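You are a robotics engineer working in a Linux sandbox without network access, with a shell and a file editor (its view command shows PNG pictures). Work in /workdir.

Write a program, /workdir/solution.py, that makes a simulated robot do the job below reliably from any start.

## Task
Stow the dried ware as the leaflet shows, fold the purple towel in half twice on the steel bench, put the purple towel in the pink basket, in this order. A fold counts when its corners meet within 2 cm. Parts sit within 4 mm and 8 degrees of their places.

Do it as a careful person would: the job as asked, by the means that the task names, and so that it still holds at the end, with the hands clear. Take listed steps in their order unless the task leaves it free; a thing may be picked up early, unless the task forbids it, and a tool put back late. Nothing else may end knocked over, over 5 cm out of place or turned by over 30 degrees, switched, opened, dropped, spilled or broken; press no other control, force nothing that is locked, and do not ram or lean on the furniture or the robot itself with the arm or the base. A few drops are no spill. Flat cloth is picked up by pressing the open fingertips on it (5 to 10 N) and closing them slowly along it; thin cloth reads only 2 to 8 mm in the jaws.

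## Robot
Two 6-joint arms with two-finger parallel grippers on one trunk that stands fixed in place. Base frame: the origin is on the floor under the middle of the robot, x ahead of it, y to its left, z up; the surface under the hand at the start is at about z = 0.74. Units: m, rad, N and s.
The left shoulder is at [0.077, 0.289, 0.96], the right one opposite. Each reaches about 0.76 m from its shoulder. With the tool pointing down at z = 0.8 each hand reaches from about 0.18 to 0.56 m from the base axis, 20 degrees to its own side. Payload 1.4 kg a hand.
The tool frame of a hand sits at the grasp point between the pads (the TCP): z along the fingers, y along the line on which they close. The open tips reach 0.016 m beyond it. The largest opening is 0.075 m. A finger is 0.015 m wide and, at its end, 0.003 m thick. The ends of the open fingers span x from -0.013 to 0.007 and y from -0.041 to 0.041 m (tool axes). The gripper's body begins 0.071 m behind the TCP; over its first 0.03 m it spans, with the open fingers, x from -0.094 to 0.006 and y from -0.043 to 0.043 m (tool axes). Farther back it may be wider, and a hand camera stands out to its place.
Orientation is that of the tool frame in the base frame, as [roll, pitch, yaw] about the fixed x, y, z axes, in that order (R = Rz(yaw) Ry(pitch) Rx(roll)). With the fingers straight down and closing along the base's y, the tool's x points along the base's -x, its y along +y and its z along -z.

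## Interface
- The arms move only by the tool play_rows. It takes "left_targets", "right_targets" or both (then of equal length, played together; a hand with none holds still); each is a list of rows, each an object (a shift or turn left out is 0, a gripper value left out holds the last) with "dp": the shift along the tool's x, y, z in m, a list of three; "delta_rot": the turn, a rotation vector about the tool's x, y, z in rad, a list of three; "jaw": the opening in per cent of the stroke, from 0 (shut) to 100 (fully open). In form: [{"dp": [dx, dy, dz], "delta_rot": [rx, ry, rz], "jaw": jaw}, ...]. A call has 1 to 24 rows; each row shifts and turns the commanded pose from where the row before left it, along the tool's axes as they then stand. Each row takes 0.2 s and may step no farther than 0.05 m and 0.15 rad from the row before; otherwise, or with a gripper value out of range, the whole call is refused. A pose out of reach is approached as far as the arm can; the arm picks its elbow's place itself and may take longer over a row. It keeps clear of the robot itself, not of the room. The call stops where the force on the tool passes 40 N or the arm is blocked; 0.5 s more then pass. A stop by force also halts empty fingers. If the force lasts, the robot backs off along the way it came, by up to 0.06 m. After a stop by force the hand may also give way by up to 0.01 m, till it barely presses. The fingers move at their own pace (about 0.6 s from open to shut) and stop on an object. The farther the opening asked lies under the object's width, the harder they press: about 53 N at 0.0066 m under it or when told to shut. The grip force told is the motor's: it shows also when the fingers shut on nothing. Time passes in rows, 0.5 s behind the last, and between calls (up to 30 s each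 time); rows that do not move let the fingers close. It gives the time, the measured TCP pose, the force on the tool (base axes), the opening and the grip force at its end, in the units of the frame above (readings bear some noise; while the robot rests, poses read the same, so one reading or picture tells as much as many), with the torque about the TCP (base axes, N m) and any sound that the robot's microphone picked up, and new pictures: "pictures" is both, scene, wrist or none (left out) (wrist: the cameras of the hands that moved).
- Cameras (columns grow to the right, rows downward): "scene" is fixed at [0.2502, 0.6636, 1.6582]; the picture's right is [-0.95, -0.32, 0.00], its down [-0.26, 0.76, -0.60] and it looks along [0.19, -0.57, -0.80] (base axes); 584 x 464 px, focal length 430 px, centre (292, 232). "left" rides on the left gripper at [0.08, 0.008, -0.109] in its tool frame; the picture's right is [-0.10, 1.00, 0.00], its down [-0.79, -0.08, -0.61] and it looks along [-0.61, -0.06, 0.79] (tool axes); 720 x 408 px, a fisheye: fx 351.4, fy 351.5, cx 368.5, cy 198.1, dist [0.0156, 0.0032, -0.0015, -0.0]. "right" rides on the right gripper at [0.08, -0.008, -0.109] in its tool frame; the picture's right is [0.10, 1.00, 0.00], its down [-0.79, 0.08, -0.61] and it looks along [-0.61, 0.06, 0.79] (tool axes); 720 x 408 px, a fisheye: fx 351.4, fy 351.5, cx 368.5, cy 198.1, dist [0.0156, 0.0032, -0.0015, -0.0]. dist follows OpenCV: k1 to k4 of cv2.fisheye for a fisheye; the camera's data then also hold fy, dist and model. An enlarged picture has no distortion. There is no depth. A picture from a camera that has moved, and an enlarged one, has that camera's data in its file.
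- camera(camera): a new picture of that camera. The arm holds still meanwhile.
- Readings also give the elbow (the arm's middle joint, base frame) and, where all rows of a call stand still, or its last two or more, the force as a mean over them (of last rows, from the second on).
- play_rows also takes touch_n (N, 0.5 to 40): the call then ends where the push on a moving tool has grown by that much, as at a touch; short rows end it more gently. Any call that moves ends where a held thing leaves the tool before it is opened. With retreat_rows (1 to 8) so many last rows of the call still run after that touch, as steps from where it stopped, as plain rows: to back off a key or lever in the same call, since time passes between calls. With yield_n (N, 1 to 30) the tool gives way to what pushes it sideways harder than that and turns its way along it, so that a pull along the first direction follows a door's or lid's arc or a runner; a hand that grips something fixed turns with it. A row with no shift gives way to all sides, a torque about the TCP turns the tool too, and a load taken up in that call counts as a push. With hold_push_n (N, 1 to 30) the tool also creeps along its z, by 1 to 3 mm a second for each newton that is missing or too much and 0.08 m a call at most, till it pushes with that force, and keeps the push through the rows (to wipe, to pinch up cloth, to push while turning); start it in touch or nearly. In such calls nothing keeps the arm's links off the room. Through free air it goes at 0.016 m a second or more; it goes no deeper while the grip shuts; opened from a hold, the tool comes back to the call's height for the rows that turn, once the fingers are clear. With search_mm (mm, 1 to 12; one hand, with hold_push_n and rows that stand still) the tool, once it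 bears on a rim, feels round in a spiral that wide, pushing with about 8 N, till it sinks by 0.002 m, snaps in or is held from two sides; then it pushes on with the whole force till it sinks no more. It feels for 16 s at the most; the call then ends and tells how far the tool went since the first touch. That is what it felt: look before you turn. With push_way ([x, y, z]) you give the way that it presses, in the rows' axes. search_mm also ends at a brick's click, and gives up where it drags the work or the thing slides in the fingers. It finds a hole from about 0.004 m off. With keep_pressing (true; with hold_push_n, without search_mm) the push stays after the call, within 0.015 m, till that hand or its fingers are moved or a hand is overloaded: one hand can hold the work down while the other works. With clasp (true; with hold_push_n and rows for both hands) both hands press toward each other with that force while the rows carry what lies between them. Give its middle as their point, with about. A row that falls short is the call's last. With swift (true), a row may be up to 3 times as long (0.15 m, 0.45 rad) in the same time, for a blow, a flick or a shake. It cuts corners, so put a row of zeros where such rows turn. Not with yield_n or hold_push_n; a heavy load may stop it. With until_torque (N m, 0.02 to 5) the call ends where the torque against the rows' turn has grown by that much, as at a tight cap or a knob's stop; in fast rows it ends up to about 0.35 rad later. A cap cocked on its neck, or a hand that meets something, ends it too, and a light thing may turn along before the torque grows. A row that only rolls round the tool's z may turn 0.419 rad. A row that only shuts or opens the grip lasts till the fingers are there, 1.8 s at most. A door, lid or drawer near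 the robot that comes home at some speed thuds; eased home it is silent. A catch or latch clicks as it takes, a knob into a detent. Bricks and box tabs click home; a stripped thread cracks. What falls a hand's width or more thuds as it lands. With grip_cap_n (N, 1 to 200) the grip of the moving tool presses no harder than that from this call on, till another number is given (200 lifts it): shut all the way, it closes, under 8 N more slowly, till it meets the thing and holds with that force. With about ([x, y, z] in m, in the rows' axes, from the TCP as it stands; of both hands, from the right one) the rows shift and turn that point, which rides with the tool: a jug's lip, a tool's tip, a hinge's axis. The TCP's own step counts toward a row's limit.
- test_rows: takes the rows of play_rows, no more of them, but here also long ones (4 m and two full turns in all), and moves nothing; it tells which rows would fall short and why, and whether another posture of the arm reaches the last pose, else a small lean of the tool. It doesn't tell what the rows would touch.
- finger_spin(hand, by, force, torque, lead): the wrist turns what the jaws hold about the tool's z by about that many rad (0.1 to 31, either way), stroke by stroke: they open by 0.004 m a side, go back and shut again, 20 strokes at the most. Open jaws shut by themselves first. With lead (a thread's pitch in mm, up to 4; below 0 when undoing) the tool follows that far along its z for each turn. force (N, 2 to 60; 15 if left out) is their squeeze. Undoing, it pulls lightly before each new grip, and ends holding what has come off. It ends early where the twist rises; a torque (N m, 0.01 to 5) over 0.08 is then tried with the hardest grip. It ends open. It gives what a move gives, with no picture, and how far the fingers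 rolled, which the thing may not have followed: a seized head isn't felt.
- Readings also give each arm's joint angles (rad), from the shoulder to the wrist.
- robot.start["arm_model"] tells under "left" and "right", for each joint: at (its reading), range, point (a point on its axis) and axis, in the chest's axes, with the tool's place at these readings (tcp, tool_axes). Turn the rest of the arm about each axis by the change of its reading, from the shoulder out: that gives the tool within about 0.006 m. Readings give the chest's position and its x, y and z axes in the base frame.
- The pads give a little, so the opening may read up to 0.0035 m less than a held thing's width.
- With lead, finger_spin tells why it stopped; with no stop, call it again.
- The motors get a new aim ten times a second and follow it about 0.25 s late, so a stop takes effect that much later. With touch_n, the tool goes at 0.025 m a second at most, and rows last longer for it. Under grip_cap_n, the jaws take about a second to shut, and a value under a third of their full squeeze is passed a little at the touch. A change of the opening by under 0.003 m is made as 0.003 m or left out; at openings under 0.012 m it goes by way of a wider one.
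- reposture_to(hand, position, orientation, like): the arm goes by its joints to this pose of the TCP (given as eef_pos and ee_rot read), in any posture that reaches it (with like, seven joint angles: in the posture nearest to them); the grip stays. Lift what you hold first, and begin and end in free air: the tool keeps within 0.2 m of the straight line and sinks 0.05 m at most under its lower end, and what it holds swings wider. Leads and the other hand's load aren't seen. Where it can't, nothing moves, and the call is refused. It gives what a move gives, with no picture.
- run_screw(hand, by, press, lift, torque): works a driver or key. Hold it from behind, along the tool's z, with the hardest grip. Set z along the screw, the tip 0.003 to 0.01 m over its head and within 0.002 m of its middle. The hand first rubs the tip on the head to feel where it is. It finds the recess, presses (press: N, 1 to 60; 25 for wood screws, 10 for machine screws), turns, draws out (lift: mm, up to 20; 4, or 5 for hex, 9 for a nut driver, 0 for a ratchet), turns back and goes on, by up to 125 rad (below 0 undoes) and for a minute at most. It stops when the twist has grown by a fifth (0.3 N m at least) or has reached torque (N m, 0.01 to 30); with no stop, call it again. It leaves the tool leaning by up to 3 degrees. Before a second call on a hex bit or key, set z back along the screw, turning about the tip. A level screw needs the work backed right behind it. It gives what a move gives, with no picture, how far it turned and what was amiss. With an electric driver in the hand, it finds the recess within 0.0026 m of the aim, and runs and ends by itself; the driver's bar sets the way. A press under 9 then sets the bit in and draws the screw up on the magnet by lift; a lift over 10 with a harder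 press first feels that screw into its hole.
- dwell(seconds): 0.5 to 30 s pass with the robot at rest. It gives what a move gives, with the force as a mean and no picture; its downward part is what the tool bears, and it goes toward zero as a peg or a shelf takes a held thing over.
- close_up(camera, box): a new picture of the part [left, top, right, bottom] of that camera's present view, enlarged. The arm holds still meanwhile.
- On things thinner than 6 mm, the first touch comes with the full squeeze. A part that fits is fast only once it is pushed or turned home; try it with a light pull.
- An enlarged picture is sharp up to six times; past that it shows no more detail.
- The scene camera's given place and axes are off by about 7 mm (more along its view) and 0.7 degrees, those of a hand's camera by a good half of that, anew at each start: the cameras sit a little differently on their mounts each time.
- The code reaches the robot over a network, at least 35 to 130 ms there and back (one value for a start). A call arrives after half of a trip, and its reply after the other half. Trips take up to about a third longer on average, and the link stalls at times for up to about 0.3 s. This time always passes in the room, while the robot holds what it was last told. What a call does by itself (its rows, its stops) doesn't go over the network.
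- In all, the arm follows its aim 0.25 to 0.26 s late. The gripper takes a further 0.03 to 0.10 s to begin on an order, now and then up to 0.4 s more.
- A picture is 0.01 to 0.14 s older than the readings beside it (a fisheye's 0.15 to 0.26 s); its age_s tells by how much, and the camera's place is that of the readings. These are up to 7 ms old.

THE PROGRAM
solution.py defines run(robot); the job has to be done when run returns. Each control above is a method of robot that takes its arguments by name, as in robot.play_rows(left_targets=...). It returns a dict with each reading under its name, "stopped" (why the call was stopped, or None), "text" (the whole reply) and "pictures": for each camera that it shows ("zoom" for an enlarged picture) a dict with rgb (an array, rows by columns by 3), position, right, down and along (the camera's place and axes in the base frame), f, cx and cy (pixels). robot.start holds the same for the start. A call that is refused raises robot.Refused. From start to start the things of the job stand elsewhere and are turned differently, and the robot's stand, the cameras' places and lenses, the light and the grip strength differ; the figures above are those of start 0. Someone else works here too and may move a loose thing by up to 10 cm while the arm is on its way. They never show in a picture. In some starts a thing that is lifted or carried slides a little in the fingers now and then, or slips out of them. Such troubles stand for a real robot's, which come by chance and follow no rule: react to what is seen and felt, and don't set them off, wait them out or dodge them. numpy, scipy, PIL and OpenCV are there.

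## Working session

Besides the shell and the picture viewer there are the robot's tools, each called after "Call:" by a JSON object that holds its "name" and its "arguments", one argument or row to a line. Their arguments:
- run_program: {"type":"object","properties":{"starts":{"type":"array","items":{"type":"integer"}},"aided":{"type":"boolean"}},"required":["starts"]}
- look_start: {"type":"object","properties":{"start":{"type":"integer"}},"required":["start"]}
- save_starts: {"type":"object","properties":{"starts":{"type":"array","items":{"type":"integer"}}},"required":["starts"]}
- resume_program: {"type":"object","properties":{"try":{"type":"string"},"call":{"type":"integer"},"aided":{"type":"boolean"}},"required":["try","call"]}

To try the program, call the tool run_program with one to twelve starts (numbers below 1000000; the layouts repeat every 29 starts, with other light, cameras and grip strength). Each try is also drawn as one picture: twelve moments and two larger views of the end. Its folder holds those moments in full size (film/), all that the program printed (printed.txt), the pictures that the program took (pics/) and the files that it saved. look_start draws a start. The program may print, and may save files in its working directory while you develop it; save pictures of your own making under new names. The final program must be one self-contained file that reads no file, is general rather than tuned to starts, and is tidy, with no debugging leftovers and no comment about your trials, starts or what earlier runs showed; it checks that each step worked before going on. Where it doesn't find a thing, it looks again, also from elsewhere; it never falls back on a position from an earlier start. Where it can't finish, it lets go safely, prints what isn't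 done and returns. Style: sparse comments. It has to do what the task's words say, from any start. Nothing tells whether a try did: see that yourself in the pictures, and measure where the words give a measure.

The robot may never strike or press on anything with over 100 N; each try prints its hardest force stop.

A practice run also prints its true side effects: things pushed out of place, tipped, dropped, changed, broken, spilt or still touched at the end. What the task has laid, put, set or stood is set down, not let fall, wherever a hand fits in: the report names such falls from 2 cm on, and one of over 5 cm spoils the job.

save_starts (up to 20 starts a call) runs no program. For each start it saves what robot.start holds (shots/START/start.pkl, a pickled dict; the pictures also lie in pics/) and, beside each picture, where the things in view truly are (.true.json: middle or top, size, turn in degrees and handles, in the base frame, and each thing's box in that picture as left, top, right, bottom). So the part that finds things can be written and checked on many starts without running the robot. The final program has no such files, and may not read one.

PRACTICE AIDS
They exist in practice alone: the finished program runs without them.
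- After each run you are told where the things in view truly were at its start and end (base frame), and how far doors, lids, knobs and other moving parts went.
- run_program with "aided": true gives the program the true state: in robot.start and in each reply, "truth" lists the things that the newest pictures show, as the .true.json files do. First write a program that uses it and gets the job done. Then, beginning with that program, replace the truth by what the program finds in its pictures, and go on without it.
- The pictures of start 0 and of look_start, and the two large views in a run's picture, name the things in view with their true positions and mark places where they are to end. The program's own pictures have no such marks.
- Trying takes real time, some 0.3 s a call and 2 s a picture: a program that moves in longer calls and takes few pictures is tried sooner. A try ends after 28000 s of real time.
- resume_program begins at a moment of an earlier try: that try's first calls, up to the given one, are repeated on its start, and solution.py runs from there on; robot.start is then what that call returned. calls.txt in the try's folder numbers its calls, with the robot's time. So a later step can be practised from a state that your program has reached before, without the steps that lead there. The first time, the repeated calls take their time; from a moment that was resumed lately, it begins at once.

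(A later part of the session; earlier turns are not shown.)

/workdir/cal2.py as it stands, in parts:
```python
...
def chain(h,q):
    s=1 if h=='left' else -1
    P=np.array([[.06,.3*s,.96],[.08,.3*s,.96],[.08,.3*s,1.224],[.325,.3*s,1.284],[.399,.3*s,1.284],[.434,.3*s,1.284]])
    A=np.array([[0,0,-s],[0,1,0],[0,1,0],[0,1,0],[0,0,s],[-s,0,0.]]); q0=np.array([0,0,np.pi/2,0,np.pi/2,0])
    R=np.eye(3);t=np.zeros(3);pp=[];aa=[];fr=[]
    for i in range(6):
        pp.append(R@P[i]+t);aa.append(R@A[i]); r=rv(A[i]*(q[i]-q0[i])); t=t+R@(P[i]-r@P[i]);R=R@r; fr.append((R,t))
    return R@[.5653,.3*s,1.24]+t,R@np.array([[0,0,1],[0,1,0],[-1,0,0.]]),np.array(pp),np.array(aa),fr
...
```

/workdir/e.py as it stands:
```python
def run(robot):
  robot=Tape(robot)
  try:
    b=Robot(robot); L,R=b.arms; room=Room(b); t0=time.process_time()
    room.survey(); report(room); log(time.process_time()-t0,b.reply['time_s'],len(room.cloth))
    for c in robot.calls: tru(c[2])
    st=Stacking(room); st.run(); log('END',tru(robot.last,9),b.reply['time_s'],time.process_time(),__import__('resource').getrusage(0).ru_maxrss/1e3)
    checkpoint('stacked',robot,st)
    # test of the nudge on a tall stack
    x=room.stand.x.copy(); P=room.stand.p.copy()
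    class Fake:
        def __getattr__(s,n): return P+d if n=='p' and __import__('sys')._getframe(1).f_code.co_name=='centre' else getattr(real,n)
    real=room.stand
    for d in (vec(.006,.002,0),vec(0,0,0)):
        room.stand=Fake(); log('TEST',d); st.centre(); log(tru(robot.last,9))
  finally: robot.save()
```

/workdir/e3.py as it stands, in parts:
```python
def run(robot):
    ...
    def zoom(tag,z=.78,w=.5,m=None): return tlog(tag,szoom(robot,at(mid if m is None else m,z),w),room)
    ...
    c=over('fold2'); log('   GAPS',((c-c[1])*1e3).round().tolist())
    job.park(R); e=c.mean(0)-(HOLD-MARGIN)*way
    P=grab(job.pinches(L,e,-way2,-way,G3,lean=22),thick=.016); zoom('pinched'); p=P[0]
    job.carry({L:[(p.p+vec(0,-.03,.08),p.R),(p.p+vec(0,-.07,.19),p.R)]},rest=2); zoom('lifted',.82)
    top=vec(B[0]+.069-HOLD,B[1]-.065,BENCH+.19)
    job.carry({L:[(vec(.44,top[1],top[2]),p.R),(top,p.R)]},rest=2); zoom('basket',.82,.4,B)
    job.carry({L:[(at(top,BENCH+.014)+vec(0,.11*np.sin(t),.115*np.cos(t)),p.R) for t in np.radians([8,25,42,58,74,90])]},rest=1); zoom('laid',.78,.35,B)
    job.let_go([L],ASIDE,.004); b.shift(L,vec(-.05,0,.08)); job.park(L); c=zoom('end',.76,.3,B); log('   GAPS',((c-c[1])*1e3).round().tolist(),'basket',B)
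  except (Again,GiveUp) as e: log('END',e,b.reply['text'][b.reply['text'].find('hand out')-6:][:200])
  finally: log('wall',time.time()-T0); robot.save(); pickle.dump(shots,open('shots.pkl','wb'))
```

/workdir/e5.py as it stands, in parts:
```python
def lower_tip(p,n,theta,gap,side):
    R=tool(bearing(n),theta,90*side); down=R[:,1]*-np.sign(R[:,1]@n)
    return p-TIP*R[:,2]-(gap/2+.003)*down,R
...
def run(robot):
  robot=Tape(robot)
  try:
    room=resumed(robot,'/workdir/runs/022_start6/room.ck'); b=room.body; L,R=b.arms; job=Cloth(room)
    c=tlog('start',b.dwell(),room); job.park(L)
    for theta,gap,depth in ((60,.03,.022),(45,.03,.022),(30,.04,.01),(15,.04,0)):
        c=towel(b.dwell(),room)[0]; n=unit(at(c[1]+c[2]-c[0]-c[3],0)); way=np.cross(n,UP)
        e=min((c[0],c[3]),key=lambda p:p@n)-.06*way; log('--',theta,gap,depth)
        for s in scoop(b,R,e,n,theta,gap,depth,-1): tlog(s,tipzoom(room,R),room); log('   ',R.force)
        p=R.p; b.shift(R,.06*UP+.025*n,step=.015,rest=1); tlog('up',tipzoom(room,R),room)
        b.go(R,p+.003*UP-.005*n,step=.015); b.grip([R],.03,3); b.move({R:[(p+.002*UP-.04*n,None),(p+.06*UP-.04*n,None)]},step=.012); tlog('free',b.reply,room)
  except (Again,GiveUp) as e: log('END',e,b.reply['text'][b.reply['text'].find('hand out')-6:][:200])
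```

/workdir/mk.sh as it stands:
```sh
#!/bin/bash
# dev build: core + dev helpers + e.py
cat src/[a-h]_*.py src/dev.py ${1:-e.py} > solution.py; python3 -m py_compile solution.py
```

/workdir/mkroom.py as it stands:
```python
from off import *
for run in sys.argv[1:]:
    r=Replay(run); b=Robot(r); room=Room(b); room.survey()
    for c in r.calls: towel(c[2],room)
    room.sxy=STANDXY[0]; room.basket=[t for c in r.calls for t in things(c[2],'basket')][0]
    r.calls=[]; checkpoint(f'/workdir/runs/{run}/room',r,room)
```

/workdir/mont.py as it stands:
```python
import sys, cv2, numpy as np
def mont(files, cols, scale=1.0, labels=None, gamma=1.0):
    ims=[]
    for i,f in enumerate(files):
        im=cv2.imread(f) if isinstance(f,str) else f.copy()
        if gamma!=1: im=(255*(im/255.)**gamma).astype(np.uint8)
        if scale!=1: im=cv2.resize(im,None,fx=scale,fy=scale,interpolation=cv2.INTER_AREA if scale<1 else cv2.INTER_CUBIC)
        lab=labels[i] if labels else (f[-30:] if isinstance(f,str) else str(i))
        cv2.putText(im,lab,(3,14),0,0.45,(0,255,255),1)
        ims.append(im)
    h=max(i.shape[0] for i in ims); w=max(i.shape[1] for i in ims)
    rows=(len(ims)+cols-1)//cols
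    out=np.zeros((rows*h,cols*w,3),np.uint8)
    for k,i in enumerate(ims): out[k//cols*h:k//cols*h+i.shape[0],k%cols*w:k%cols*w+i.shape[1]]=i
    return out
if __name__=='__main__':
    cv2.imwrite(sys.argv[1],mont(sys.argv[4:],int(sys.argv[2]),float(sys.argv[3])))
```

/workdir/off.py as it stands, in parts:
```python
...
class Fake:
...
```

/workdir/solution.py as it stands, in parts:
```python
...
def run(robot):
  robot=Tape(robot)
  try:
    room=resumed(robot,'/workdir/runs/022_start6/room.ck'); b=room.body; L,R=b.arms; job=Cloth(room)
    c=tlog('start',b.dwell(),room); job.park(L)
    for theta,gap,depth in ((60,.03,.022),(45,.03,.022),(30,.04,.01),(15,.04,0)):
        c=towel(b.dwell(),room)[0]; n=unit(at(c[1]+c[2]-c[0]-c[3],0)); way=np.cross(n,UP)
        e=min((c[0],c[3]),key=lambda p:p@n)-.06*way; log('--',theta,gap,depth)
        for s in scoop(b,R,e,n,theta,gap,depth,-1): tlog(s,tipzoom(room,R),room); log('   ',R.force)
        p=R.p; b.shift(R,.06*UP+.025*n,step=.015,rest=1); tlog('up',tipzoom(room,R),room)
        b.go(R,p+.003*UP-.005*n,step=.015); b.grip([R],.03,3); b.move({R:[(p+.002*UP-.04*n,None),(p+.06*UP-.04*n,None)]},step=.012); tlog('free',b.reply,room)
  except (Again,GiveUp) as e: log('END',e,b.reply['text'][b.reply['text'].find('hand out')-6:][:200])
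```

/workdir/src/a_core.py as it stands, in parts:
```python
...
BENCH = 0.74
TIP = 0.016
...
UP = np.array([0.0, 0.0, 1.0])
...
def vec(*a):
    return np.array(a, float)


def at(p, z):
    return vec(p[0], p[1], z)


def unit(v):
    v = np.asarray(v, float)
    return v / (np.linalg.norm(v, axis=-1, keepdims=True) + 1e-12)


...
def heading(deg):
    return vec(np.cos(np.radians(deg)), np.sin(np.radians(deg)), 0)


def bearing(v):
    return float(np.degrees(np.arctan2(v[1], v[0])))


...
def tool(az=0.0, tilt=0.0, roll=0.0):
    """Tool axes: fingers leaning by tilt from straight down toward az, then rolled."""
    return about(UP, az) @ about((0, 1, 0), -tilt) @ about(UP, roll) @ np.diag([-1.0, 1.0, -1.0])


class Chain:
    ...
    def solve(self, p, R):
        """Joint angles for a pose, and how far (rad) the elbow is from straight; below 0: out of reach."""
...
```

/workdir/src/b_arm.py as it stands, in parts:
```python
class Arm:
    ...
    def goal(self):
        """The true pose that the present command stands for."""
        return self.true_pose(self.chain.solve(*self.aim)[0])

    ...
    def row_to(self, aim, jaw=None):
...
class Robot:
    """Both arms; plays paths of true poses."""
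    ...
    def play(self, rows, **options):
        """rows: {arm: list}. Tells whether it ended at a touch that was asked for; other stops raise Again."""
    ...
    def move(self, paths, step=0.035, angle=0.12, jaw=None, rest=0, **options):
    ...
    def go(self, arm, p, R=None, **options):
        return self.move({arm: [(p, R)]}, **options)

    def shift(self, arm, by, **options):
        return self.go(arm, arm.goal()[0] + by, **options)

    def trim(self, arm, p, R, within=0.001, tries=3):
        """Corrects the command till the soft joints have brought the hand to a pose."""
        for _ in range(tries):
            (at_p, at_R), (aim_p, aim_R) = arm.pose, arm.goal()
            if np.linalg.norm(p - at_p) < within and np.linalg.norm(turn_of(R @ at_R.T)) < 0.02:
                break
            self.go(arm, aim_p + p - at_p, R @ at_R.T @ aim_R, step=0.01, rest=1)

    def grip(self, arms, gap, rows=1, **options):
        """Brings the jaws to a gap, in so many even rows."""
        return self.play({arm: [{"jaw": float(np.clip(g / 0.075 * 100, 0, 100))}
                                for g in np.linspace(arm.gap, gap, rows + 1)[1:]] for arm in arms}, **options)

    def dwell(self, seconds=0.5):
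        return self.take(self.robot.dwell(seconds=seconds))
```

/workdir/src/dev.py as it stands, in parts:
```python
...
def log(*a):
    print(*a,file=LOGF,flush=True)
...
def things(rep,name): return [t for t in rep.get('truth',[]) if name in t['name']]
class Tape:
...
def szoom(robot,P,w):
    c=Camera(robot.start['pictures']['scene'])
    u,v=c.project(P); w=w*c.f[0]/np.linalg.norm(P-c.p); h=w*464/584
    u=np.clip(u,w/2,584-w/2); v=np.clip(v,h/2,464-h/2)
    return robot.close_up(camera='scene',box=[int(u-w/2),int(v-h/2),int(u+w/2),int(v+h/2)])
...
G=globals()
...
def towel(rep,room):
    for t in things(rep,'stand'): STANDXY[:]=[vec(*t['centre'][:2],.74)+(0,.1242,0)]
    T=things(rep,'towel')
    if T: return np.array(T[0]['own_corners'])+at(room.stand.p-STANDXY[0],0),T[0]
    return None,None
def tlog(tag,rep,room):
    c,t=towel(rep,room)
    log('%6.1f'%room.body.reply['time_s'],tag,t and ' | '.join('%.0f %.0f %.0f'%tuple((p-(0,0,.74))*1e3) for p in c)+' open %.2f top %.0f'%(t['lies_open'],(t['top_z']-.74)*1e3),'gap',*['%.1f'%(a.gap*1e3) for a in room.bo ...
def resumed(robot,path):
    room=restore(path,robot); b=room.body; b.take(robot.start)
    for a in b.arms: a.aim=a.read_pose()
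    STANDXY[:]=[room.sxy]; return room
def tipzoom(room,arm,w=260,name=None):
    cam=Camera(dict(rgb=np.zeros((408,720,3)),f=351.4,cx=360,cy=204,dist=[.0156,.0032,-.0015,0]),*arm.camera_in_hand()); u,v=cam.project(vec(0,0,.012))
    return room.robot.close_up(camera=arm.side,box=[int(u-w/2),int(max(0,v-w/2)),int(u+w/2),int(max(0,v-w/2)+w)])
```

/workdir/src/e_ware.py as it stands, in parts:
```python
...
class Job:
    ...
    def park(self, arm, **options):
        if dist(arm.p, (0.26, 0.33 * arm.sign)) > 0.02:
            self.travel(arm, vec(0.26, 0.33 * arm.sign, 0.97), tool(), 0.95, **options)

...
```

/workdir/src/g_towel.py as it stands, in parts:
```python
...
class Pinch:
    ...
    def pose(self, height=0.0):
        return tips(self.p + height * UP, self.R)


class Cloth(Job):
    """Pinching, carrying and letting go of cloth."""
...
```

Call:
{"name": "resume_program", "arguments": {
  "try": "022_start6",
  "call": 41,
  "aided": true
}}

```text
start 6: the program ran to its end; ended at 80 s after 7 calls; force stops 1, the hardest at 40 N; side effects: none; picture: runs/023_start6/film.png
truly, at the start (base frame, m): ware stand middle [0.645, -0.031, 0.881], turned -90.0 degrees; large nesting basin middle [0.472, -0.482, 0.773], turned -90.0 degrees; small nesting basin middle [0.315, -0.345, 0.77], turned -90.0 degrees; blue-rimmed rice bowl middle [0.4, 0.36, 0.771], turned -90.0 degrees; blue-rimmed rice bowl middle [0.289, 0.461, 0.771], turned -90.0 degrees; blue-rimmed rice bowl middle [0.289, 0.259, 0.771], turned -90.0 degrees; blue-rimmed rice bowl middle [0.511, 0.461, 0.771], turned -90.0 degrees; blue-rimmed rice bowl middle [0.511, 0.259, 0.771], turned -90.0 degrees; blue-rimmed rice bowl middle [0.29, -0.518, 0.771],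 turned -90.0 degrees; short ladle middle [0.648, -0.424, 0.753], turned -87.0 degrees; short ladle middle [0.706, -0.461, 0.753], turned 93.0 degrees; short ladle middle [0.76, -0.417, 0.753], turned -87.0 degrees; purple towel middle [0.362, -0.038, 0.755], its own corners [[0.415, -0.078, 0.741], [0.387, 0.018, 0.741], [0.278, 0.054, 0.742], [0.32, -0.194, 0.745]], 45% lying open; steel bench top [0.62, -0.23, 0.74], turned -90.0 degrees; ware basket top [0.689, 0.322, 0.744], turned -91.0 degrees; blue draining tray middle [0.4, 0.36, 0.745], turned -90.0 degrees
truly, at the end (base frame, m): ware stand middle [0.645, -0.031, 0.881], turned -90.0 degrees; large nesting basin middle [0.472, -0.482, 0.773], turned -90.0 degrees; small nesting basin middle [0.315, -0.345, 0.77], turned -90.0 degrees; blue-rimmed rice bowl middle [0.4, 0.36, 0.771], turned -90.0 degrees; blue-rimmed rice bowl middle [0.289, 0.461, 0.771], turned -90.0 degrees; blue-rimmed rice bowl middle [0.289, 0.259, 0.771], turned -90.0 degrees; blue-rimmed rice bowl middle [0.511, 0.461, 0.771], turned -90.0 degrees; blue-rimmed rice bowl middle [0.511, 0.259, 0.771], turned -90.0 degrees; blue-rimmed rice bowl middle [0.29, -0.518, 0.771], turned -90.0 degrees; short ladle middle [0.648, -0.424, 0.753], turned -87.0 degrees; short ladle middle [0.706, -0.461, 0.753], turned 93.0 degrees; short ladle middle [0.76, -0.417, 0.753], turned -87.0 degrees; purple towel middle [0.388, -0.054, 0.744], its own corners [[0.464, -0.187, 0.742], [0.447, 0.087, 0.743], [0.444, 0.078, 0.755], [0.457, -0.188, 0.75]], 51% lying open; steel bench top [0.62, -0.23, 0.74], turned -90.0 degrees; ware basket top [0.689, 0.322, 0.744], turned -91.0 degrees; blue draining tray middle [0.4, -0.42, 0.745], turned -90.0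 degrees
```

```bash
cd /workdir; cat runs/023_start6/log.txt
```

```text
  69.9 start 455 -187 2 | 438 87 3 | 435 78 15 | 448 -188 10 open 0.51 top 20 gap 74.9 74.6
-- 60 0.03 0.022
   STOP play_rows stopped in row 7 (right hand): the force on the tool passed its limit at 40 N (the readings are from after the stop); the commanded pose is now the measured one
END stopped in row 7 (right hand): the force on the tool passed its limit at 40 N (the readings are from after the stop); the commanded pose is now the measured one red one
```

```bash
cd /workdir && ls runs/023_start6/film | tail -3; python3 mont.py v/a.png 2 1 $(ls runs/023_start6/film/*.png | tail -3)
```

```text
09_69s.png
10_76s.png
11_80s.png
```

View /workdir/v/a.png

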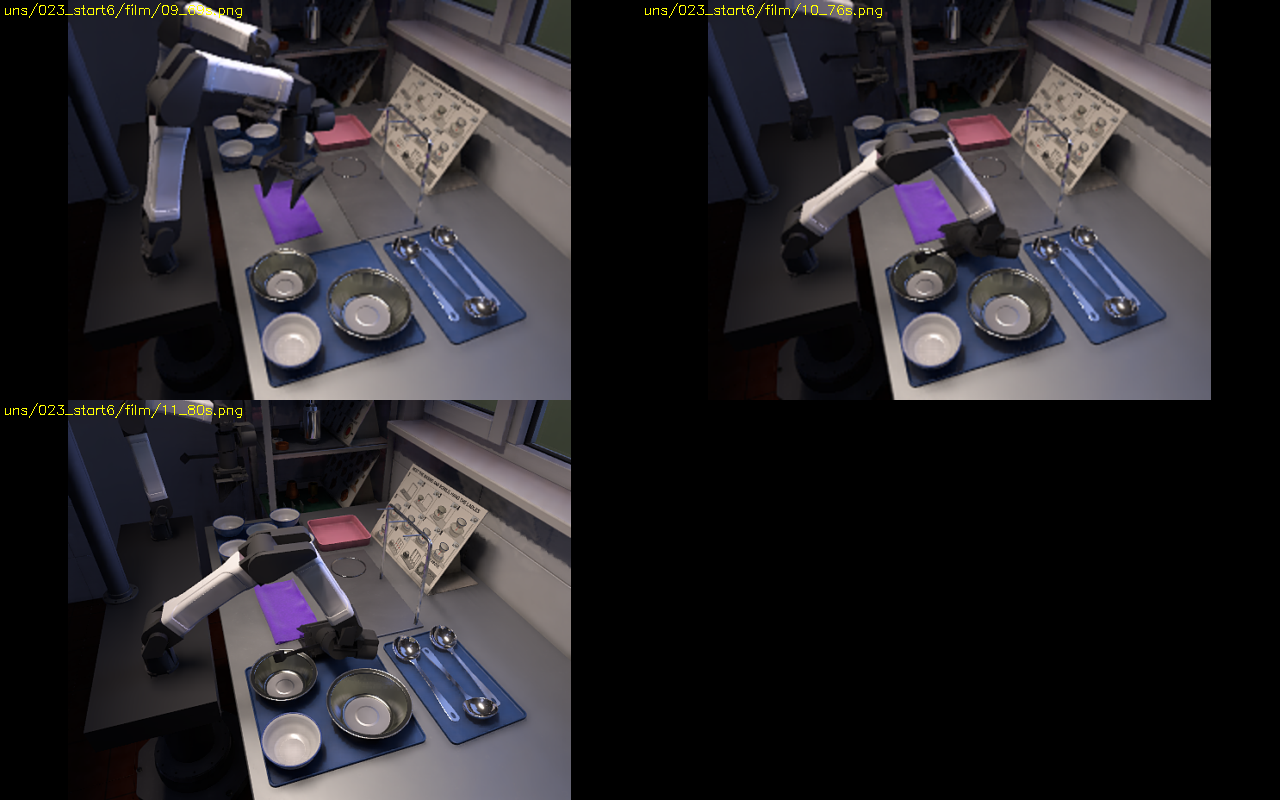

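```bash
cd /workdir && sed -i 's/((60,.03,.022),(45,.03,.022),(30,.04,.01),(15,.04,0))/((45,.03,.02),(30,.04,.0),(15,.04,-.005))/' e5.py && ./mk.sh e5.py
```

```text
(no output)
```

Call:
{"name": "resume_program", "arguments": {
  "try": "022_start6",
  "call": 41,
  "aided": true
}}

```text
start 6: the program ran to its end; ended at 80 s after 7 calls; force stops 1, the hardest at 40 N; side effects: none; picture: runs/024_start6/film.png
truly, at the start (base frame, m): ware stand middle [0.645, -0.031, 0.881], turned -90.0 degrees; large nesting basin middle [0.472, -0.482, 0.773], turned -90.0 degrees; small nesting basin middle [0.315, -0.345, 0.77], turned -90.0 degrees; blue-rimmed rice bowl middle [0.4, 0.36, 0.771], turned -90.0 degrees; blue-rimmed rice bowl middle [0.289, 0.461, 0.771], turned -90.0 degrees; blue-rimmed rice bowl middle [0.289, 0.259, 0.771], turned -90.0 degrees; blue-rimmed rice bowl middle [0.511, 0.461, 0.771], turned -90.0 degrees; blue-rimmed rice bowl middle [0.511, 0.259, 0.771], turned -90.0 degrees; blue-rimmed rice bowl middle [0.29, -0.518, 0.771], turned -90.0 degrees; short ladle middle [0.648, -0.424, 0.753], turned -87.0 degrees; short ladle middle [0.706, -0.461, 0.753], turned 93.0 degrees; short ladle middle [0.76, -0.417, 0.753], turned -87.0 degrees; purple towel middle [0.362, -0.038, 0.755], its own corners [[0.415, -0.078, 0.741], [0.387, 0.018, 0.741], [0.278, 0.054, 0.742], [0.32, -0.194, 0.745]], 45% lying open; steel bench top [0.62, -0.23, 0.74], turned -90.0 degrees; ware basket top [0.689, 0.322, 0.744], turned -91.0 degrees; blue draining tray middle [0.4, 0.36, 0.745], turned -90.0 degrees
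truly, at the end (base frame, m): ware stand middle [0.645, -0.031, 0.881], turned -90.0 degrees; large nesting basin middle [0.472, -0.482, 0.773], turned -90.0 degrees; small nesting basin middle [0.315, -0.345, 0.77], turned -90.0 degrees; blue-rimmed rice bowl middle [0.4, 0.36, 0.771], turned -90.0 degrees; blue-rimmed rice bowl middle [0.289, 0.461, 0.771], turned -90.0 degrees; blue-rimmed rice bowl middle [0.289, 0.259, 0.771], turned -90.0 degrees; blue-rimmed rice bowl middle [0.511, 0.461, 0.771], turned -90.0 degrees; blue-rimmed rice bowl middle [0.511, 0.259, 0.771], turned -90.0 degrees; blue-rimmed rice bowl middle [0.29, -0.518, 0.771], turned -90.0 degrees; short ladle middle [0.648, -0.424, 0.753], turned -87.0 degrees; short ladle middle [0.706, -0.461, 0.753], turned 93.0 degrees; short ladle middle [0.76, -0.417, 0.753], turned -87.0 degrees; purple towel middle [0.388, -0.054, 0.744], its own corners [[0.464, -0.187, 0.742], [0.447, 0.087, 0.743], [0.444, 0.078, 0.755], [0.457, -0.188, 0.75]], 51% lying open; steel bench top [0.62, -0.23, 0.74], turned -90.0 degrees; ware basket top [0.689, 0.322, 0.744], turned -91.0 degrees; blue draining tray middle [0.4, -0.42, 0.745], turned -90.0 degrees
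```

```bash
cd /workdir; cat runs/024_start6/log.txt; python3 mont.py v/a.png 3 .55 runs/024_start6/pics/*zoom.png
```

```text
  69.9 start 455 -187 2 | 438 87 3 | 435 78 15 | 448 -188 10 open 0.51 top 20 gap 74.9 74.6
-- 45 0.03 0.02
   STOP play_rows stopped in row 8 (right hand): the force on the tool passed its limit at 40 N (the readings are from after the stop); the commanded pose is now the measured one
END stopped in row 8 (right hand): the force on the tool passed its limit at 40 N (the readings are from after the stop); the commanded pose is now the measured one red one[ WARN:0@0.009] global loadsave.cpp:275 findDecoder imread_('runs/024_start6/pics/*zoom.png'): can't open/read file: check file path/integrity
Traceback (most recent call last):
  File "/workdir/mont.py", line 17, in <module>
    cv2.imwrite(sys.argv[1],mont(sys.argv[4:],int(sys.argv[2]),float(sys.argv[3])))
                            ~~~~^^^^^^^^^^^^^^^^^^^^^^^^^^^^^^^^^^^^^^^^^^^^^^^^^^
  File "/workdir/mont.py", line 7, in mont
    if scale!=1: im=cv2.resize(im,None,fx=scale,fy=scale,interpolation=cv2.INTER_AREA if scale<1 else cv2.INTER_CUBIC)
                    ~~~~~~~~~~^^^^^^^^^^^^^^^^^^^^^^^^^^^^^^^^^^^^^^^^^^^^^^^^^^^^^^^^^^^^^^^^^^^^^^^^^^^^^^^^^^^^^^^^
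cv2.error: OpenCV(4.12.0) /io/opencv/modules/imgproc/src/resize.cpp:4208: error: (-215:Assertion failed) !ssize.empty() in function 'resize'
```

```bash
cd /workdir && python3 mont.py v/a.png 2 1 $(ls runs/024_start6/film/*.png | tail -2); python3 - <<'E'
from off import *
b=Robot(Fake(6)); exec(open('e5.py').read())
for th in (45,):
    p,R=lower_tip(vec(.39,-.19,.74),vec(0,1,0),th,.03,-1); print(p,R, p+R@vec(0,.015,.016),p+R@vec(0,-.015,.016))
E
```

```text
[ 0.39   -0.1886  0.764 ] [[-1.     -0.      0.    ]
 [ 0.      0.7071  0.7071]
 [-0.      0.7071 -0.7071]] [ 0.39   -0.1667  0.7633] [ 0.39   -0.1879  0.7421]
```

View /workdir/v/a.png

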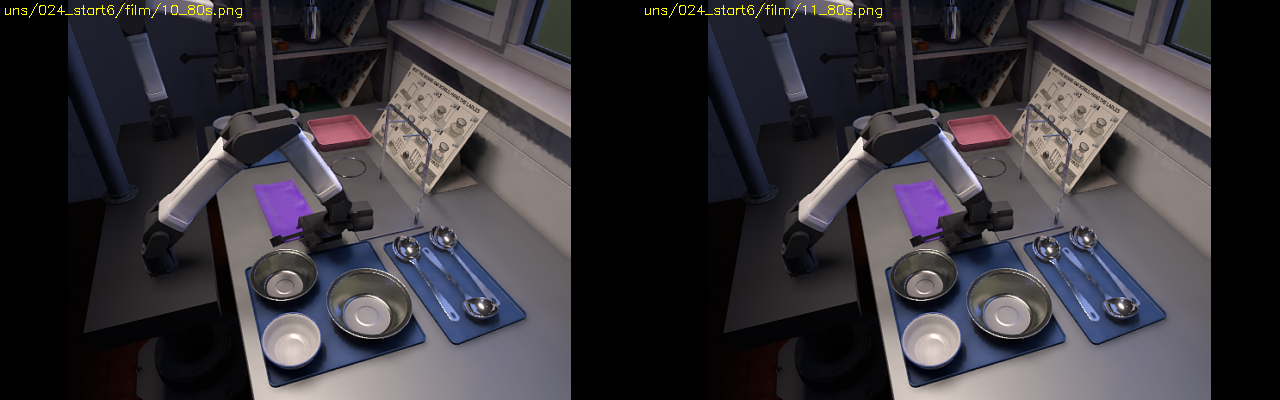

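```bash
cd /workdir && tail -8 runs/024_start6/calls.txt; cat runs/024_start6/printed.txt | tail
```

```text
41 68.8 s play_rows
42 69.9 s dwell
43 71.9 s play_rows
44 73.0 s dwell
45 76.0 s play_rows
46 77.0 s play_rows
47 77.9 s play_rows
48 80.0 s play_rows
```

```bash
cd /workdir && cat > e5.py <<'E'
def lower_tip(p,n,theta,gap,side):
    R=tool(bearing(n),theta,90*side); down=R[:,1]*-np.sign(R[:,1]@n)
    return p-TIP*R[:,2]-(gap/2+.003)*down,R
def scoop(b,a,e,n,theta,gap,depth,drag,press=.001,side=-1):
    P=lambda s,z,g=gap: lower_tip(at(e,BENCH+z)+s*n,n,theta,g,side)
    b.move({a:[P(-.009,.05),P(-.009,.008)]},jaw=gap,rest=1); b.trim(a,*P(-.009,.008),.001,2)
    off=a.goal()[0]-a.p; G=lambda s,z,g=gap:(P(s,z,g)[0]+off,None); f0=a.force
    b.move({a:[G(-.009,-.005)]},step=.004,rest=2); z0=a.p[2]-P(0,0)[0][2]; log('   touch %.1f'%(z0*1e3),a.force-f0)
    b.move({a:[G(-.009,z0-press),G(depth,z0-press)]},step=.004,rest=1); log('   in',((a.p-P(depth,z0)[0])*1e3).round(1),a.force-f0)
    yield 'in'
    rows=[]; n_=int(gap/.004); R=a.goal()[1]
    for i in range(1,n_+1):
        g=gap*(1-i/n_); gg=max(g,.006); rows.append(a.row_to(a.chain.pose(a.solve(G(depth+drag*(gap-gg)/gap,z0-press,gg)[0],R)[0]),g))
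    with suppress(Again): b.play({a:rows+[{}]*2})
    b.grip([a],0); log('   shut',a.force-f0)
    yield 'shut'
def run(robot):
  robot=Tape(robot)
  try:
    room=resumed(robot,'/workdir/runs/022_start6/room.ck'); b=room.body; L,R=b.arms; job=Cloth(room)
    c=tlog('start',b.dwell(),room); job.park(L)
    for theta,gap,depth,drag in ((45,.03,.015,0),(30,.04,-.004,.025),(12,.04,-.004,.025)):
        c=towel(b.dwell(),room)[0]; n=unit(at(c[1]+c[2]-c[0]-c[3],0)); way=np.cross(n,UP)
        e=min((c[0],c[3]),key=lambda p:p@n)-.06*way; log('--',theta,gap,depth)
        for s in scoop(b,R,e,n,theta,gap,depth,drag): tlog(s,tipzoom(room,R),room)
        p=R.p; b.shift(R,.06*UP+.025*n,step=.015,rest=1); tlog('up',tipzoom(room,R),room)
        b.go(R,p+.003*UP-.005*n,step=.015); b.grip([R],.03,3); b.move({R:[(p+.002*UP-.04*n,None),(p+.06*UP-.04*n,None)]},step=.012); tlog('free',b.reply,room)
  except (Again,GiveUp) as e: log('END',e,b.reply['text'][b.reply['text'].find('hand out')-6:][:200])
E
./mk.sh e5.py; cat > last.sh <<'E'
#!/bin/bash
d=$(ls -d runs/* | tail -1); echo $d; cat $d/log.txt | cut -c1-200; z=$(ls $d/pics/*zoom.png 2>/dev/null); [ -n "$z" ] && python3 mont.py v/a.png ${1:-3} ${2:-.55} $z; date
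E
chmod +x last.sh
```

```text
(no output)
```

Call:
{"name": "resume_program", "arguments": {
  "try": "022_start6",
  "call": 41,
  "aided": true
}}

```text
start 6: the program ran to its end; ended at 142 s after 47 calls; force stops 0; side effects: none; picture: runs/025_start6/film.png
truly, at the start (base frame, m): ware stand middle [0.645, -0.031, 0.881], turned -90.0 degrees; large nesting basin middle [0.472, -0.482, 0.773], turned -90.0 degrees; small nesting basin middle [0.315, -0.345, 0.77], turned -90.0 degrees; blue-rimmed rice bowl middle [0.4, 0.36, 0.771], turned -90.0 degrees; blue-rimmed rice bowl middle [0.289, 0.461, 0.771], turned -90.0 degrees; blue-rimmed rice bowl middle [0.289, 0.259, 0.771], turned -90.0 degrees; blue-rimmed rice bowl middle [0.511, 0.461, 0.771], turned -90.0 degrees; blue-rimmed rice bowl middle [0.511, 0.259, 0.771], turned -90.0 degrees; blue-rimmed rice bowl middle [0.29, -0.518, 0.771], turned -90.0 degrees; short ladle middle [0.648, -0.424, 0.753], turned -87.0 degrees; short ladle middle [0.706, -0.461, 0.753], turned 93.0 degrees; short ladle middle [0.76, -0.417, 0.753], turned -87.0 degrees; purple towel middle [0.362, -0.038, 0.755], its own corners [[0.415, -0.078, 0.741], [0.387, 0.018, 0.741], [0.278, 0.054, 0.742], [0.32, -0.194, 0.745]], 45% lying open; steel bench top [0.62, -0.23, 0.74], turned -90.0 degrees; ware basket top [0.689, 0.322, 0.744], turned -91.0 degrees; blue draining tray middle [0.4, 0.36, 0.745], turned -90.0 degrees
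truly, at the end (base frame, m): ware stand middle [0.645, -0.031, 0.881], turned -90.0 degrees; large nesting basin middle [0.472, -0.482, 0.773], turned -90.0 degrees; small nesting basin middle [0.315, -0.345, 0.77], turned -90.0 degrees; blue-rimmed rice bowl middle [0.4, 0.36, 0.771], turned -90.0 degrees; blue-rimmed rice bowl middle [0.289, 0.461, 0.771], turned -90.0 degrees; blue-rimmed rice bowl middle [0.289, 0.259, 0.771], turned -90.0 degrees; blue-rimmed rice bowl middle [0.511, 0.461, 0.771], turned -90.0 degrees; blue-rimmed rice bowl middle [0.511, 0.259, 0.771], turned -90.0 degrees; blue-rimmed rice bowl middle [0.29, -0.518, 0.771], turned -90.0 degrees; short ladle middle [0.648, -0.424, 0.753], turned -87.0 degrees; short ladle middle [0.706, -0.461, 0.753], turned 93.0 degrees; short ladle middle [0.76, -0.417, 0.753], turned -87.0 degrees; purple towel middle [0.385, -0.043, 0.744], its own corners [[0.455, -0.178, 0.742], [0.447, 0.099, 0.743], [0.444, 0.09, 0.755], [0.446, -0.182, 0.749]], 52% lying open; steel bench top [0.62, -0.23, 0.74], turned -90.0 degrees; ware basket top [0.689, 0.322, 0.744], turned -91.0 degrees; blue draining tray middle [0.4, -0.42, 0.745], turned -90.0 degrees
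```

```bash
cd /workdir && ./last.sh
```

```text
runs/025_start6
  69.9 start 455 -187 2 | 438 87 3 | 435 78 15 | 448 -188 10 open 0.51 top 20 gap 74.9 74.6
-- 45 0.03 0.015
   touch 1.9 [-2.  -4.6 11.1]
   in [-0.4 -5.1  0.1] [ 3.1 -9.5  8.2]
  82.1 in 453 -185 2 | 438 88 3 | 435 79 15 | 446 -185 10 open 0.51 top 20 gap 74.9 29.9
   shut [0.  0.3 3. ]
  85.9 shut 449 -178 2 | 437 97 3 | 434 88 15 | 443 -178 11 open 0.50 top 20 gap 74.9 1.8
  87.8 up 452 -178 2 | 437 97 3 | 434 88 15 | 443 -161 56 open 0.50 top 64 gap 74.9 1.8
  92.8 free 453 -178 2 | 437 97 3 | 434 88 15 | 445 -182 10 open 0.52 top 20 gap 74.9 29.9
-- 30 0.04 -0.004
   touch 0.8 [ 3.9 -5.  13.7]
   in [ 1.  -3.2  0.8] [ 4.5 -7.2 11.4]
 101.0 in 453 -178 2 | 437 97 3 | 434 88 15 | 445 -182 10 open 0.52 top 20 gap 74.9 39.8
   shut [ 1.  -1.9  6.2]
 109.9 shut 448 -175 3 | 437 100 3 | 434 91 15 | 437 -177 10 open 0.49 top 20 gap 74.9 3.6
 111.9 up 454 -174 2 | 437 101 3 | 434 92 15 | 441 -150 62 open 0.51 top 63 gap 74.9 2.1
 116.8 free 454 -174 2 | 437 101 3 | 434 92 15 | 442 -179 10 open 0.51 top 20 gap 74.9 30.2
-- 12 0.04 -0.004
   touch 0.8 [ 0.  -1.4 13.3]
   in [-1.  -3.6  0.2] [ 1.3 -2.5  7.8]
 124.8 in 454 -174 2 | 437 101 3 | 434 92 15 | 442 -179 10 open 0.51 top 20 gap 74.9 40.3
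   shut [ 0.9 -2.  10. ]
 134.2 shut 449 -173 2 | 437 103 3 | 434 94 15 | 433 -176 14 open 0.50 top 20 gap 74.9 6.0
 136.1 up 446 -159 48 | 437 103 3 | 434 94 15 | 436 -148 67 open 0.46 top 69 gap 74.9 2.9
 141.5 free 446 -178 2 | 438 99 3 | 435 90 15 | 437 -182 9 open 0.52 top 19 gap 74.9 29.9
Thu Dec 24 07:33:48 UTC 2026
```

View /workdir/v/a.png

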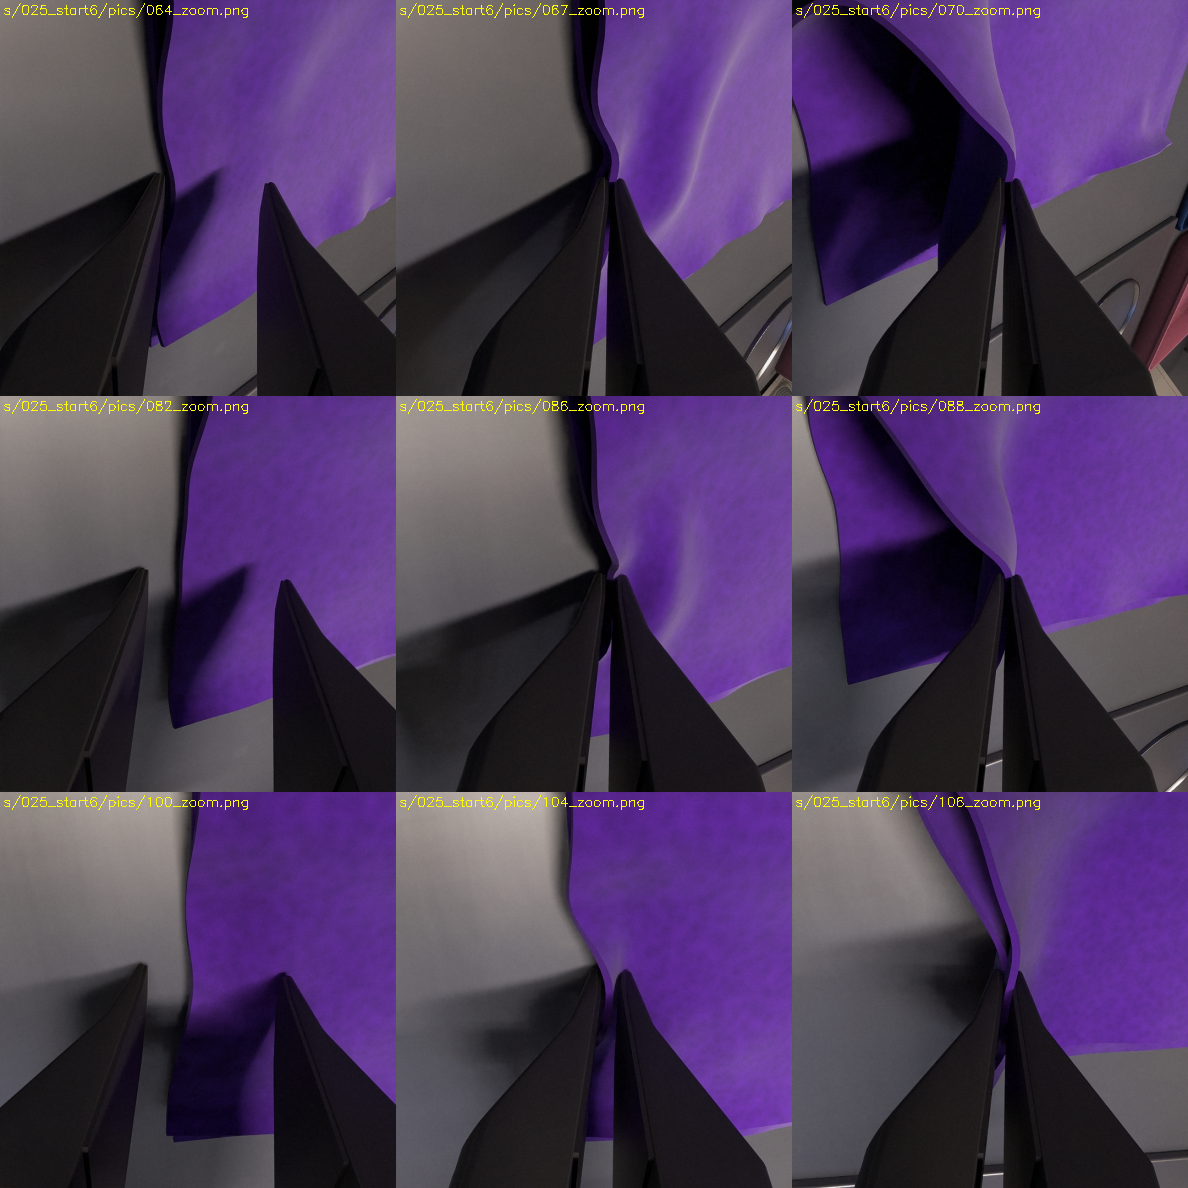

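```bash
cd /workdir
python3 - <<'E'
s=open('/workdir/e5.py').read(); i=s.index('def run(')
open('/workdir/e5lib.py','w').write(s[:i])
open('/workdir/e5.py','w').write(s[:i]+'''def run(robot):
  robot=Tape(robot)
  try:
    room=resumed(robot,'/workdir/runs/022_start6/room.ck'); b=room.body; L,R=b.arms; job=Cloth(room)
    c=tlog('start',b.dwell(),room); job.park(L); T=things(b.reply,'towel')[0]; log(T)
    for theta,gap,depth,drag in ((62,.045,.03,0),(45,.05,.025,0),(25,.06,0,.02)):
        c=towel(b.dwell(),room)[0]; n=heading(93); way=np.cross(n,UP)
        e=c.mean(0)-.064*way-.131*n; log('--',theta,gap,depth,e)
        for s in scoop(b,R,e,n,theta,gap,depth,drag): tlog(s,tipzoom(room,R,340),room)
        p=R.p; arc=[(p+vec(0,.06*(1-np.cos(t)),.15*np.sin(t)),None) for t in np.radians([0,15,30,45,60,90])]
        b.move({R:arc[1:]},step=.02,rest=1); tlog('up',tipzoom(room,R,400),room); szoom(robot,p+.08*UP,.35)
        b.move({R:arc[:0:-1]+[(p+.004*UP,None)]},step=.02); b.grip([R],.03,3); b.move({R:[(p+.003*UP-.04*n,None),(p+.06*UP-.04*n,None)]},step=.012); tlog('free',b.reply,room)
  except (Again,GiveUp) as e: log('END',e,b.reply['text'][b.reply['text'].find('hand out')-6:][:200])
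''')
E
./mk.sh e5.py
```

```text
(no output)
```

Call:
{"name": "resume_program", "arguments": {
  "try": "022_start6",
  "call": 60,
  "aided": true
}}

```text
start 6: the program crashed; ended at 125 s after 14 calls; force stops 0; side effects: none; picture: runs/026_start6/film.png
truly, at the start (base frame, m): ware stand middle [0.645, -0.031, 0.881], turned -90.0 degrees; large nesting basin middle [0.472, -0.482, 0.773], turned -90.0 degrees; small nesting basin middle [0.315, -0.345, 0.77], turned -90.0 degrees; blue-rimmed rice bowl middle [0.4, 0.36, 0.771], turned -90.0 degrees; blue-rimmed rice bowl middle [0.289, 0.461, 0.771], turned -90.0 degrees; blue-rimmed rice bowl middle [0.289, 0.259, 0.771], turned -90.0 degrees; blue-rimmed rice bowl middle [0.511, 0.461, 0.771], turned -90.0 degrees; blue-rimmed rice bowl middle [0.511, 0.259, 0.771], turned -90.0 degrees; blue-rimmed rice bowl middle [0.29, -0.518, 0.771], turned -90.0 degrees; short ladle middle [0.648, -0.424, 0.753], turned -87.0 degrees; short ladle middle [0.706, -0.461, 0.753], turned 93.0 degrees; short ladle middle [0.76, -0.417, 0.753], turned -87.0 degrees; purple towel middle [0.362, -0.038, 0.755], its own corners [[0.415, -0.078, 0.741], [0.387, 0.018, 0.741], [0.278, 0.054, 0.742], [0.32, -0.194, 0.745]], 45% lying open; steel bench top [0.62, -0.23, 0.74], turned -90.0 degrees; ware basket top [0.689, 0.322, 0.744], turned -91.0 degrees; blue draining tray middle [0.4, 0.36, 0.745], turned -90.0 degrees
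truly, at the end (base frame, m): ware stand middle [0.645, -0.031, 0.881], turned -90.0 degrees; large nesting basin middle [0.472, -0.482, 0.773], turned -90.0 degrees; small nesting basin middle [0.315, -0.345, 0.77], turned -90.0 degrees; blue-rimmed rice bowl middle [0.4, 0.36, 0.771], turned -90.0 degrees; blue-rimmed rice bowl middle [0.289, 0.461, 0.771], turned -90.0 degrees; blue-rimmed rice bowl middle [0.289, 0.259, 0.771], turned -90.0 degrees; blue-rimmed rice bowl middle [0.511, 0.461, 0.771], turned -90.0 degrees; blue-rimmed rice bowl middle [0.511, 0.259, 0.771], turned -90.0 degrees; blue-rimmed rice bowl middle [0.29, -0.518, 0.771], turned -90.0 degrees; short ladle middle [0.648, -0.424, 0.753], turned -87.0 degrees; short ladle middle [0.706, -0.461, 0.753], turned 93.0 degrees; short ladle middle [0.76, -0.417, 0.753], turned -87.0 degrees; purple towel middle [0.405, 0.042, 0.749], its own corners [[0.452, 0.104, 0.754], [0.461, 0.128, 0.743], [0.461, 0.12, 0.754], [0.447, 0.118, 0.754]], 28% lying open; steel bench top [0.62, -0.23, 0.74], turned -90.0 degrees; ware basket top [0.689, 0.322, 0.744], turned -91.0 degrees; blue draining tray middle [0.4, 0.36, 0.745], turned -90.0 degrees
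Traceback (most recent call last):
  File "solution.py", line 2003, in run
    b.move({R:arc[1:]},step=.02,rest=1); tlog('up',tipzoom(room,R,400),room); szoom(robot,p+.08*UP,.35)
                                                                              ~~~~~^^^^^^^^^^^^^^^^^^^^
  File "solution.py", line 1902, in szoom
    c=Camera(robot.start['pictures']['scene'])
             ~~~~~~~~~~~~~~~~~~~~~~~^^^^^^^^^
KeyError: 'scene'
```

```bash
cd /workdir && ./last.sh 4 .42
```

```text
runs/026_start6
 104.1 start 429 71 14 | 441 94 3 | 442 86 14 | 426 83 13 open 0.28 top 40 gap 74.9 74.6
{'name': 'purple towel', 'centre': [0.402, 0.004, 0.75], 'corners': [[0.32, 0.064, 0.751], [0.353, -0.081, 0.751], [0.485, -0.04, 0.761], [0.45, 0.094, 0.743]], 'top_z': 0.78, 'own_corners': [[0.438, 
-- 62 0.045 0.03 [ 0.3779 -0.0505  0.751 ]
   touch 5.6 [-1.6 -0.9  6.9]
   in [-1.1  0.9  2.4] [ 0.7 -0.8  1.1]
 117.6 in 442 101 14 | 451 125 3 | 451 117 14 | 437 115 14 open 0.28 top 35 gap 74.9 44.2
   shut [-1.5  1.6  0.6]
 122.2 shut 443 104 14 | 452 128 3 | 452 120 14 | 438 118 15 open 0.28 top 35 gap 74.9 0.0
 125.3 up 443 104 14 | 452 128 3 | 452 120 14 | 438 118 14 open 0.28 top 35 gap 74.9 0.0
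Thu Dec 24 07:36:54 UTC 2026
```

View /workdir/v/a.png

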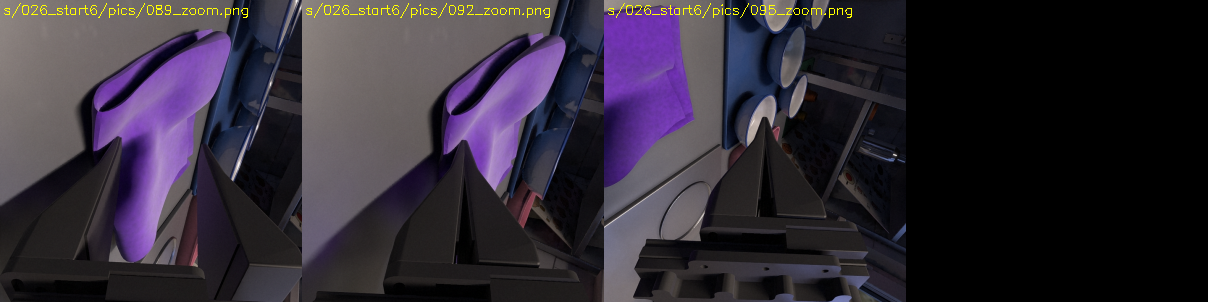

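```bash
cd /workdir && python3 - <<'E'
open('/workdir/e5.py','w').write(open('/workdir/e5lib.py').read()+'''def run(robot):
  robot=Tape(robot)
  try:
    room=resumed(robot,'/workdir/runs/022_start6/room.ck'); b=room.body; L,R=b.arms; job=Cloth(room)
    c=tlog('start',b.dwell(),room); job.park(L)
    for theta,gap,depth,drag in ((40,.06,.002,.005),(25,.06,0,.02),(12,.06,-.003,.03)):
        c,T=towel(b.dwell(),room); K=np.array(T['corners'])+c[0]-T['own_corners'][0]; K=K[np.argsort(K[:,1])]
        n=unit(at(K[2]+K[3]-K[0]-K[1],0)); e=K[:2].mean(0)+.004*n; log('--',theta,gap,depth,e,n)
        for s in scoop(b,R,e,n,theta,gap,depth,drag): tlog(s,tipzoom(room,R,340),room)
        p=R.p; arc=[(p+.06*(1-np.cos(t))*n+.15*np.sin(t)*UP,None) for t in np.radians([0,15,30,45,60,90])]
        b.move({R:arc[1:]},step=.02,rest=1); tlog('up',tipzoom(room,R,400),room)
        b.move({R:arc[:0:-1]+[(p+.004*UP,None)]},step=.02); b.grip([R],.03,3); b.move({R:[(p+.003*UP-.04*n,None),(p+.06*UP-.04*n,None)]},step=.012); tlog('free',tipzoom(room,R,400),room)
  except (Again,GiveUp) as e: log('END',e,b.reply['text'][b.reply['text'].find('hand out')-6:][:200])
''')
E
./mk.sh e5.py
```

```text
(no output)
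```

Call:
{"name": "resume_program", "arguments": {
  "try": "022_start6",
  "call": 60,
  "aided": true
}}

```text
start 6: the program ran to its end; ended at 178 s after 49 calls; force stops 0; side effects: none; picture: runs/027_start6/film.png
truly, at the start (base frame, m): ware stand middle [0.645, -0.031, 0.881], turned -90.0 degrees; large nesting basin middle [0.472, -0.482, 0.773], turned -90.0 degrees; small nesting basin middle [0.315, -0.345, 0.77], turned -90.0 degrees; blue-rimmed rice bowl middle [0.4, 0.36, 0.771], turned -90.0 degrees; blue-rimmed rice bowl middle [0.289, 0.461, 0.771], turned -90.0 degrees; blue-rimmed rice bowl middle [0.289, 0.259, 0.771], turned -90.0 degrees; blue-rimmed rice bowl middle [0.511, 0.461, 0.771], turned -90.0 degrees; blue-rimmed rice bowl middle [0.511, 0.259, 0.771], turned -90.0 degrees; blue-rimmed rice bowl middle [0.29, -0.518, 0.771], turned -90.0 degrees; short ladle middle [0.648, -0.424, 0.753], turned -87.0 degrees; short ladle middle [0.706, -0.461, 0.753], turned 93.0 degrees; short ladle middle [0.76, -0.417, 0.753], turned -87.0 degrees; purple towel middle [0.362, -0.038, 0.755], its own corners [[0.415, -0.078, 0.741], [0.387, 0.018, 0.741], [0.278, 0.054, 0.742], [0.32, -0.194, 0.745]], 45% lying open; steel bench top [0.62, -0.23, 0.74], turned -90.0 degrees; ware basket top [0.689, 0.322, 0.744], turned -91.0 degrees; blue draining tray middle [0.4, 0.36, 0.745], turned -90.0 degrees
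truly, at the end (base frame, m): ware stand middle [0.645, -0.031, 0.881], turned -90.0 degrees; large nesting basin middle [0.472, -0.482, 0.773], turned -90.0 degrees; small nesting basin middle [0.315, -0.345, 0.77], turned -90.0 degrees; blue-rimmed rice bowl middle [0.4, 0.36, 0.771], turned -90.0 degrees; blue-rimmed rice bowl middle [0.289, 0.461, 0.771], turned -90.0 degrees; blue-rimmed rice bowl middle [0.289, 0.259, 0.771], turned -90.0 degrees; blue-rimmed rice bowl middle [0.511, 0.461, 0.771], turned -90.0 degrees; blue-rimmed rice bowl middle [0.511, 0.259, 0.771], turned -90.0 degrees; blue-rimmed rice bowl middle [0.29, -0.518, 0.771], turned -90.0 degrees; short ladle middle [0.648, -0.424, 0.753], turned -87.0 degrees; short ladle middle [0.706, -0.461, 0.753], turned 93.0 degrees; short ladle middle [0.76, -0.417, 0.753], turned -87.0 degrees; purple towel middle [0.428, -0.158, 0.757], its own corners [[0.441, -0.089, 0.741], [0.489, -0.12, 0.742], [0.495, -0.121, 0.747], [0.487, -0.147, 0.748]], 22% lying open; steel bench top [0.62, -0.23, 0.74], turned -90.0 degrees; ware basket top [0.689, 0.322, 0.744], turned -91.0 degrees; blue draining tray middle [0.4, -0.42, 0.745], turned -90.0 degrees
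```

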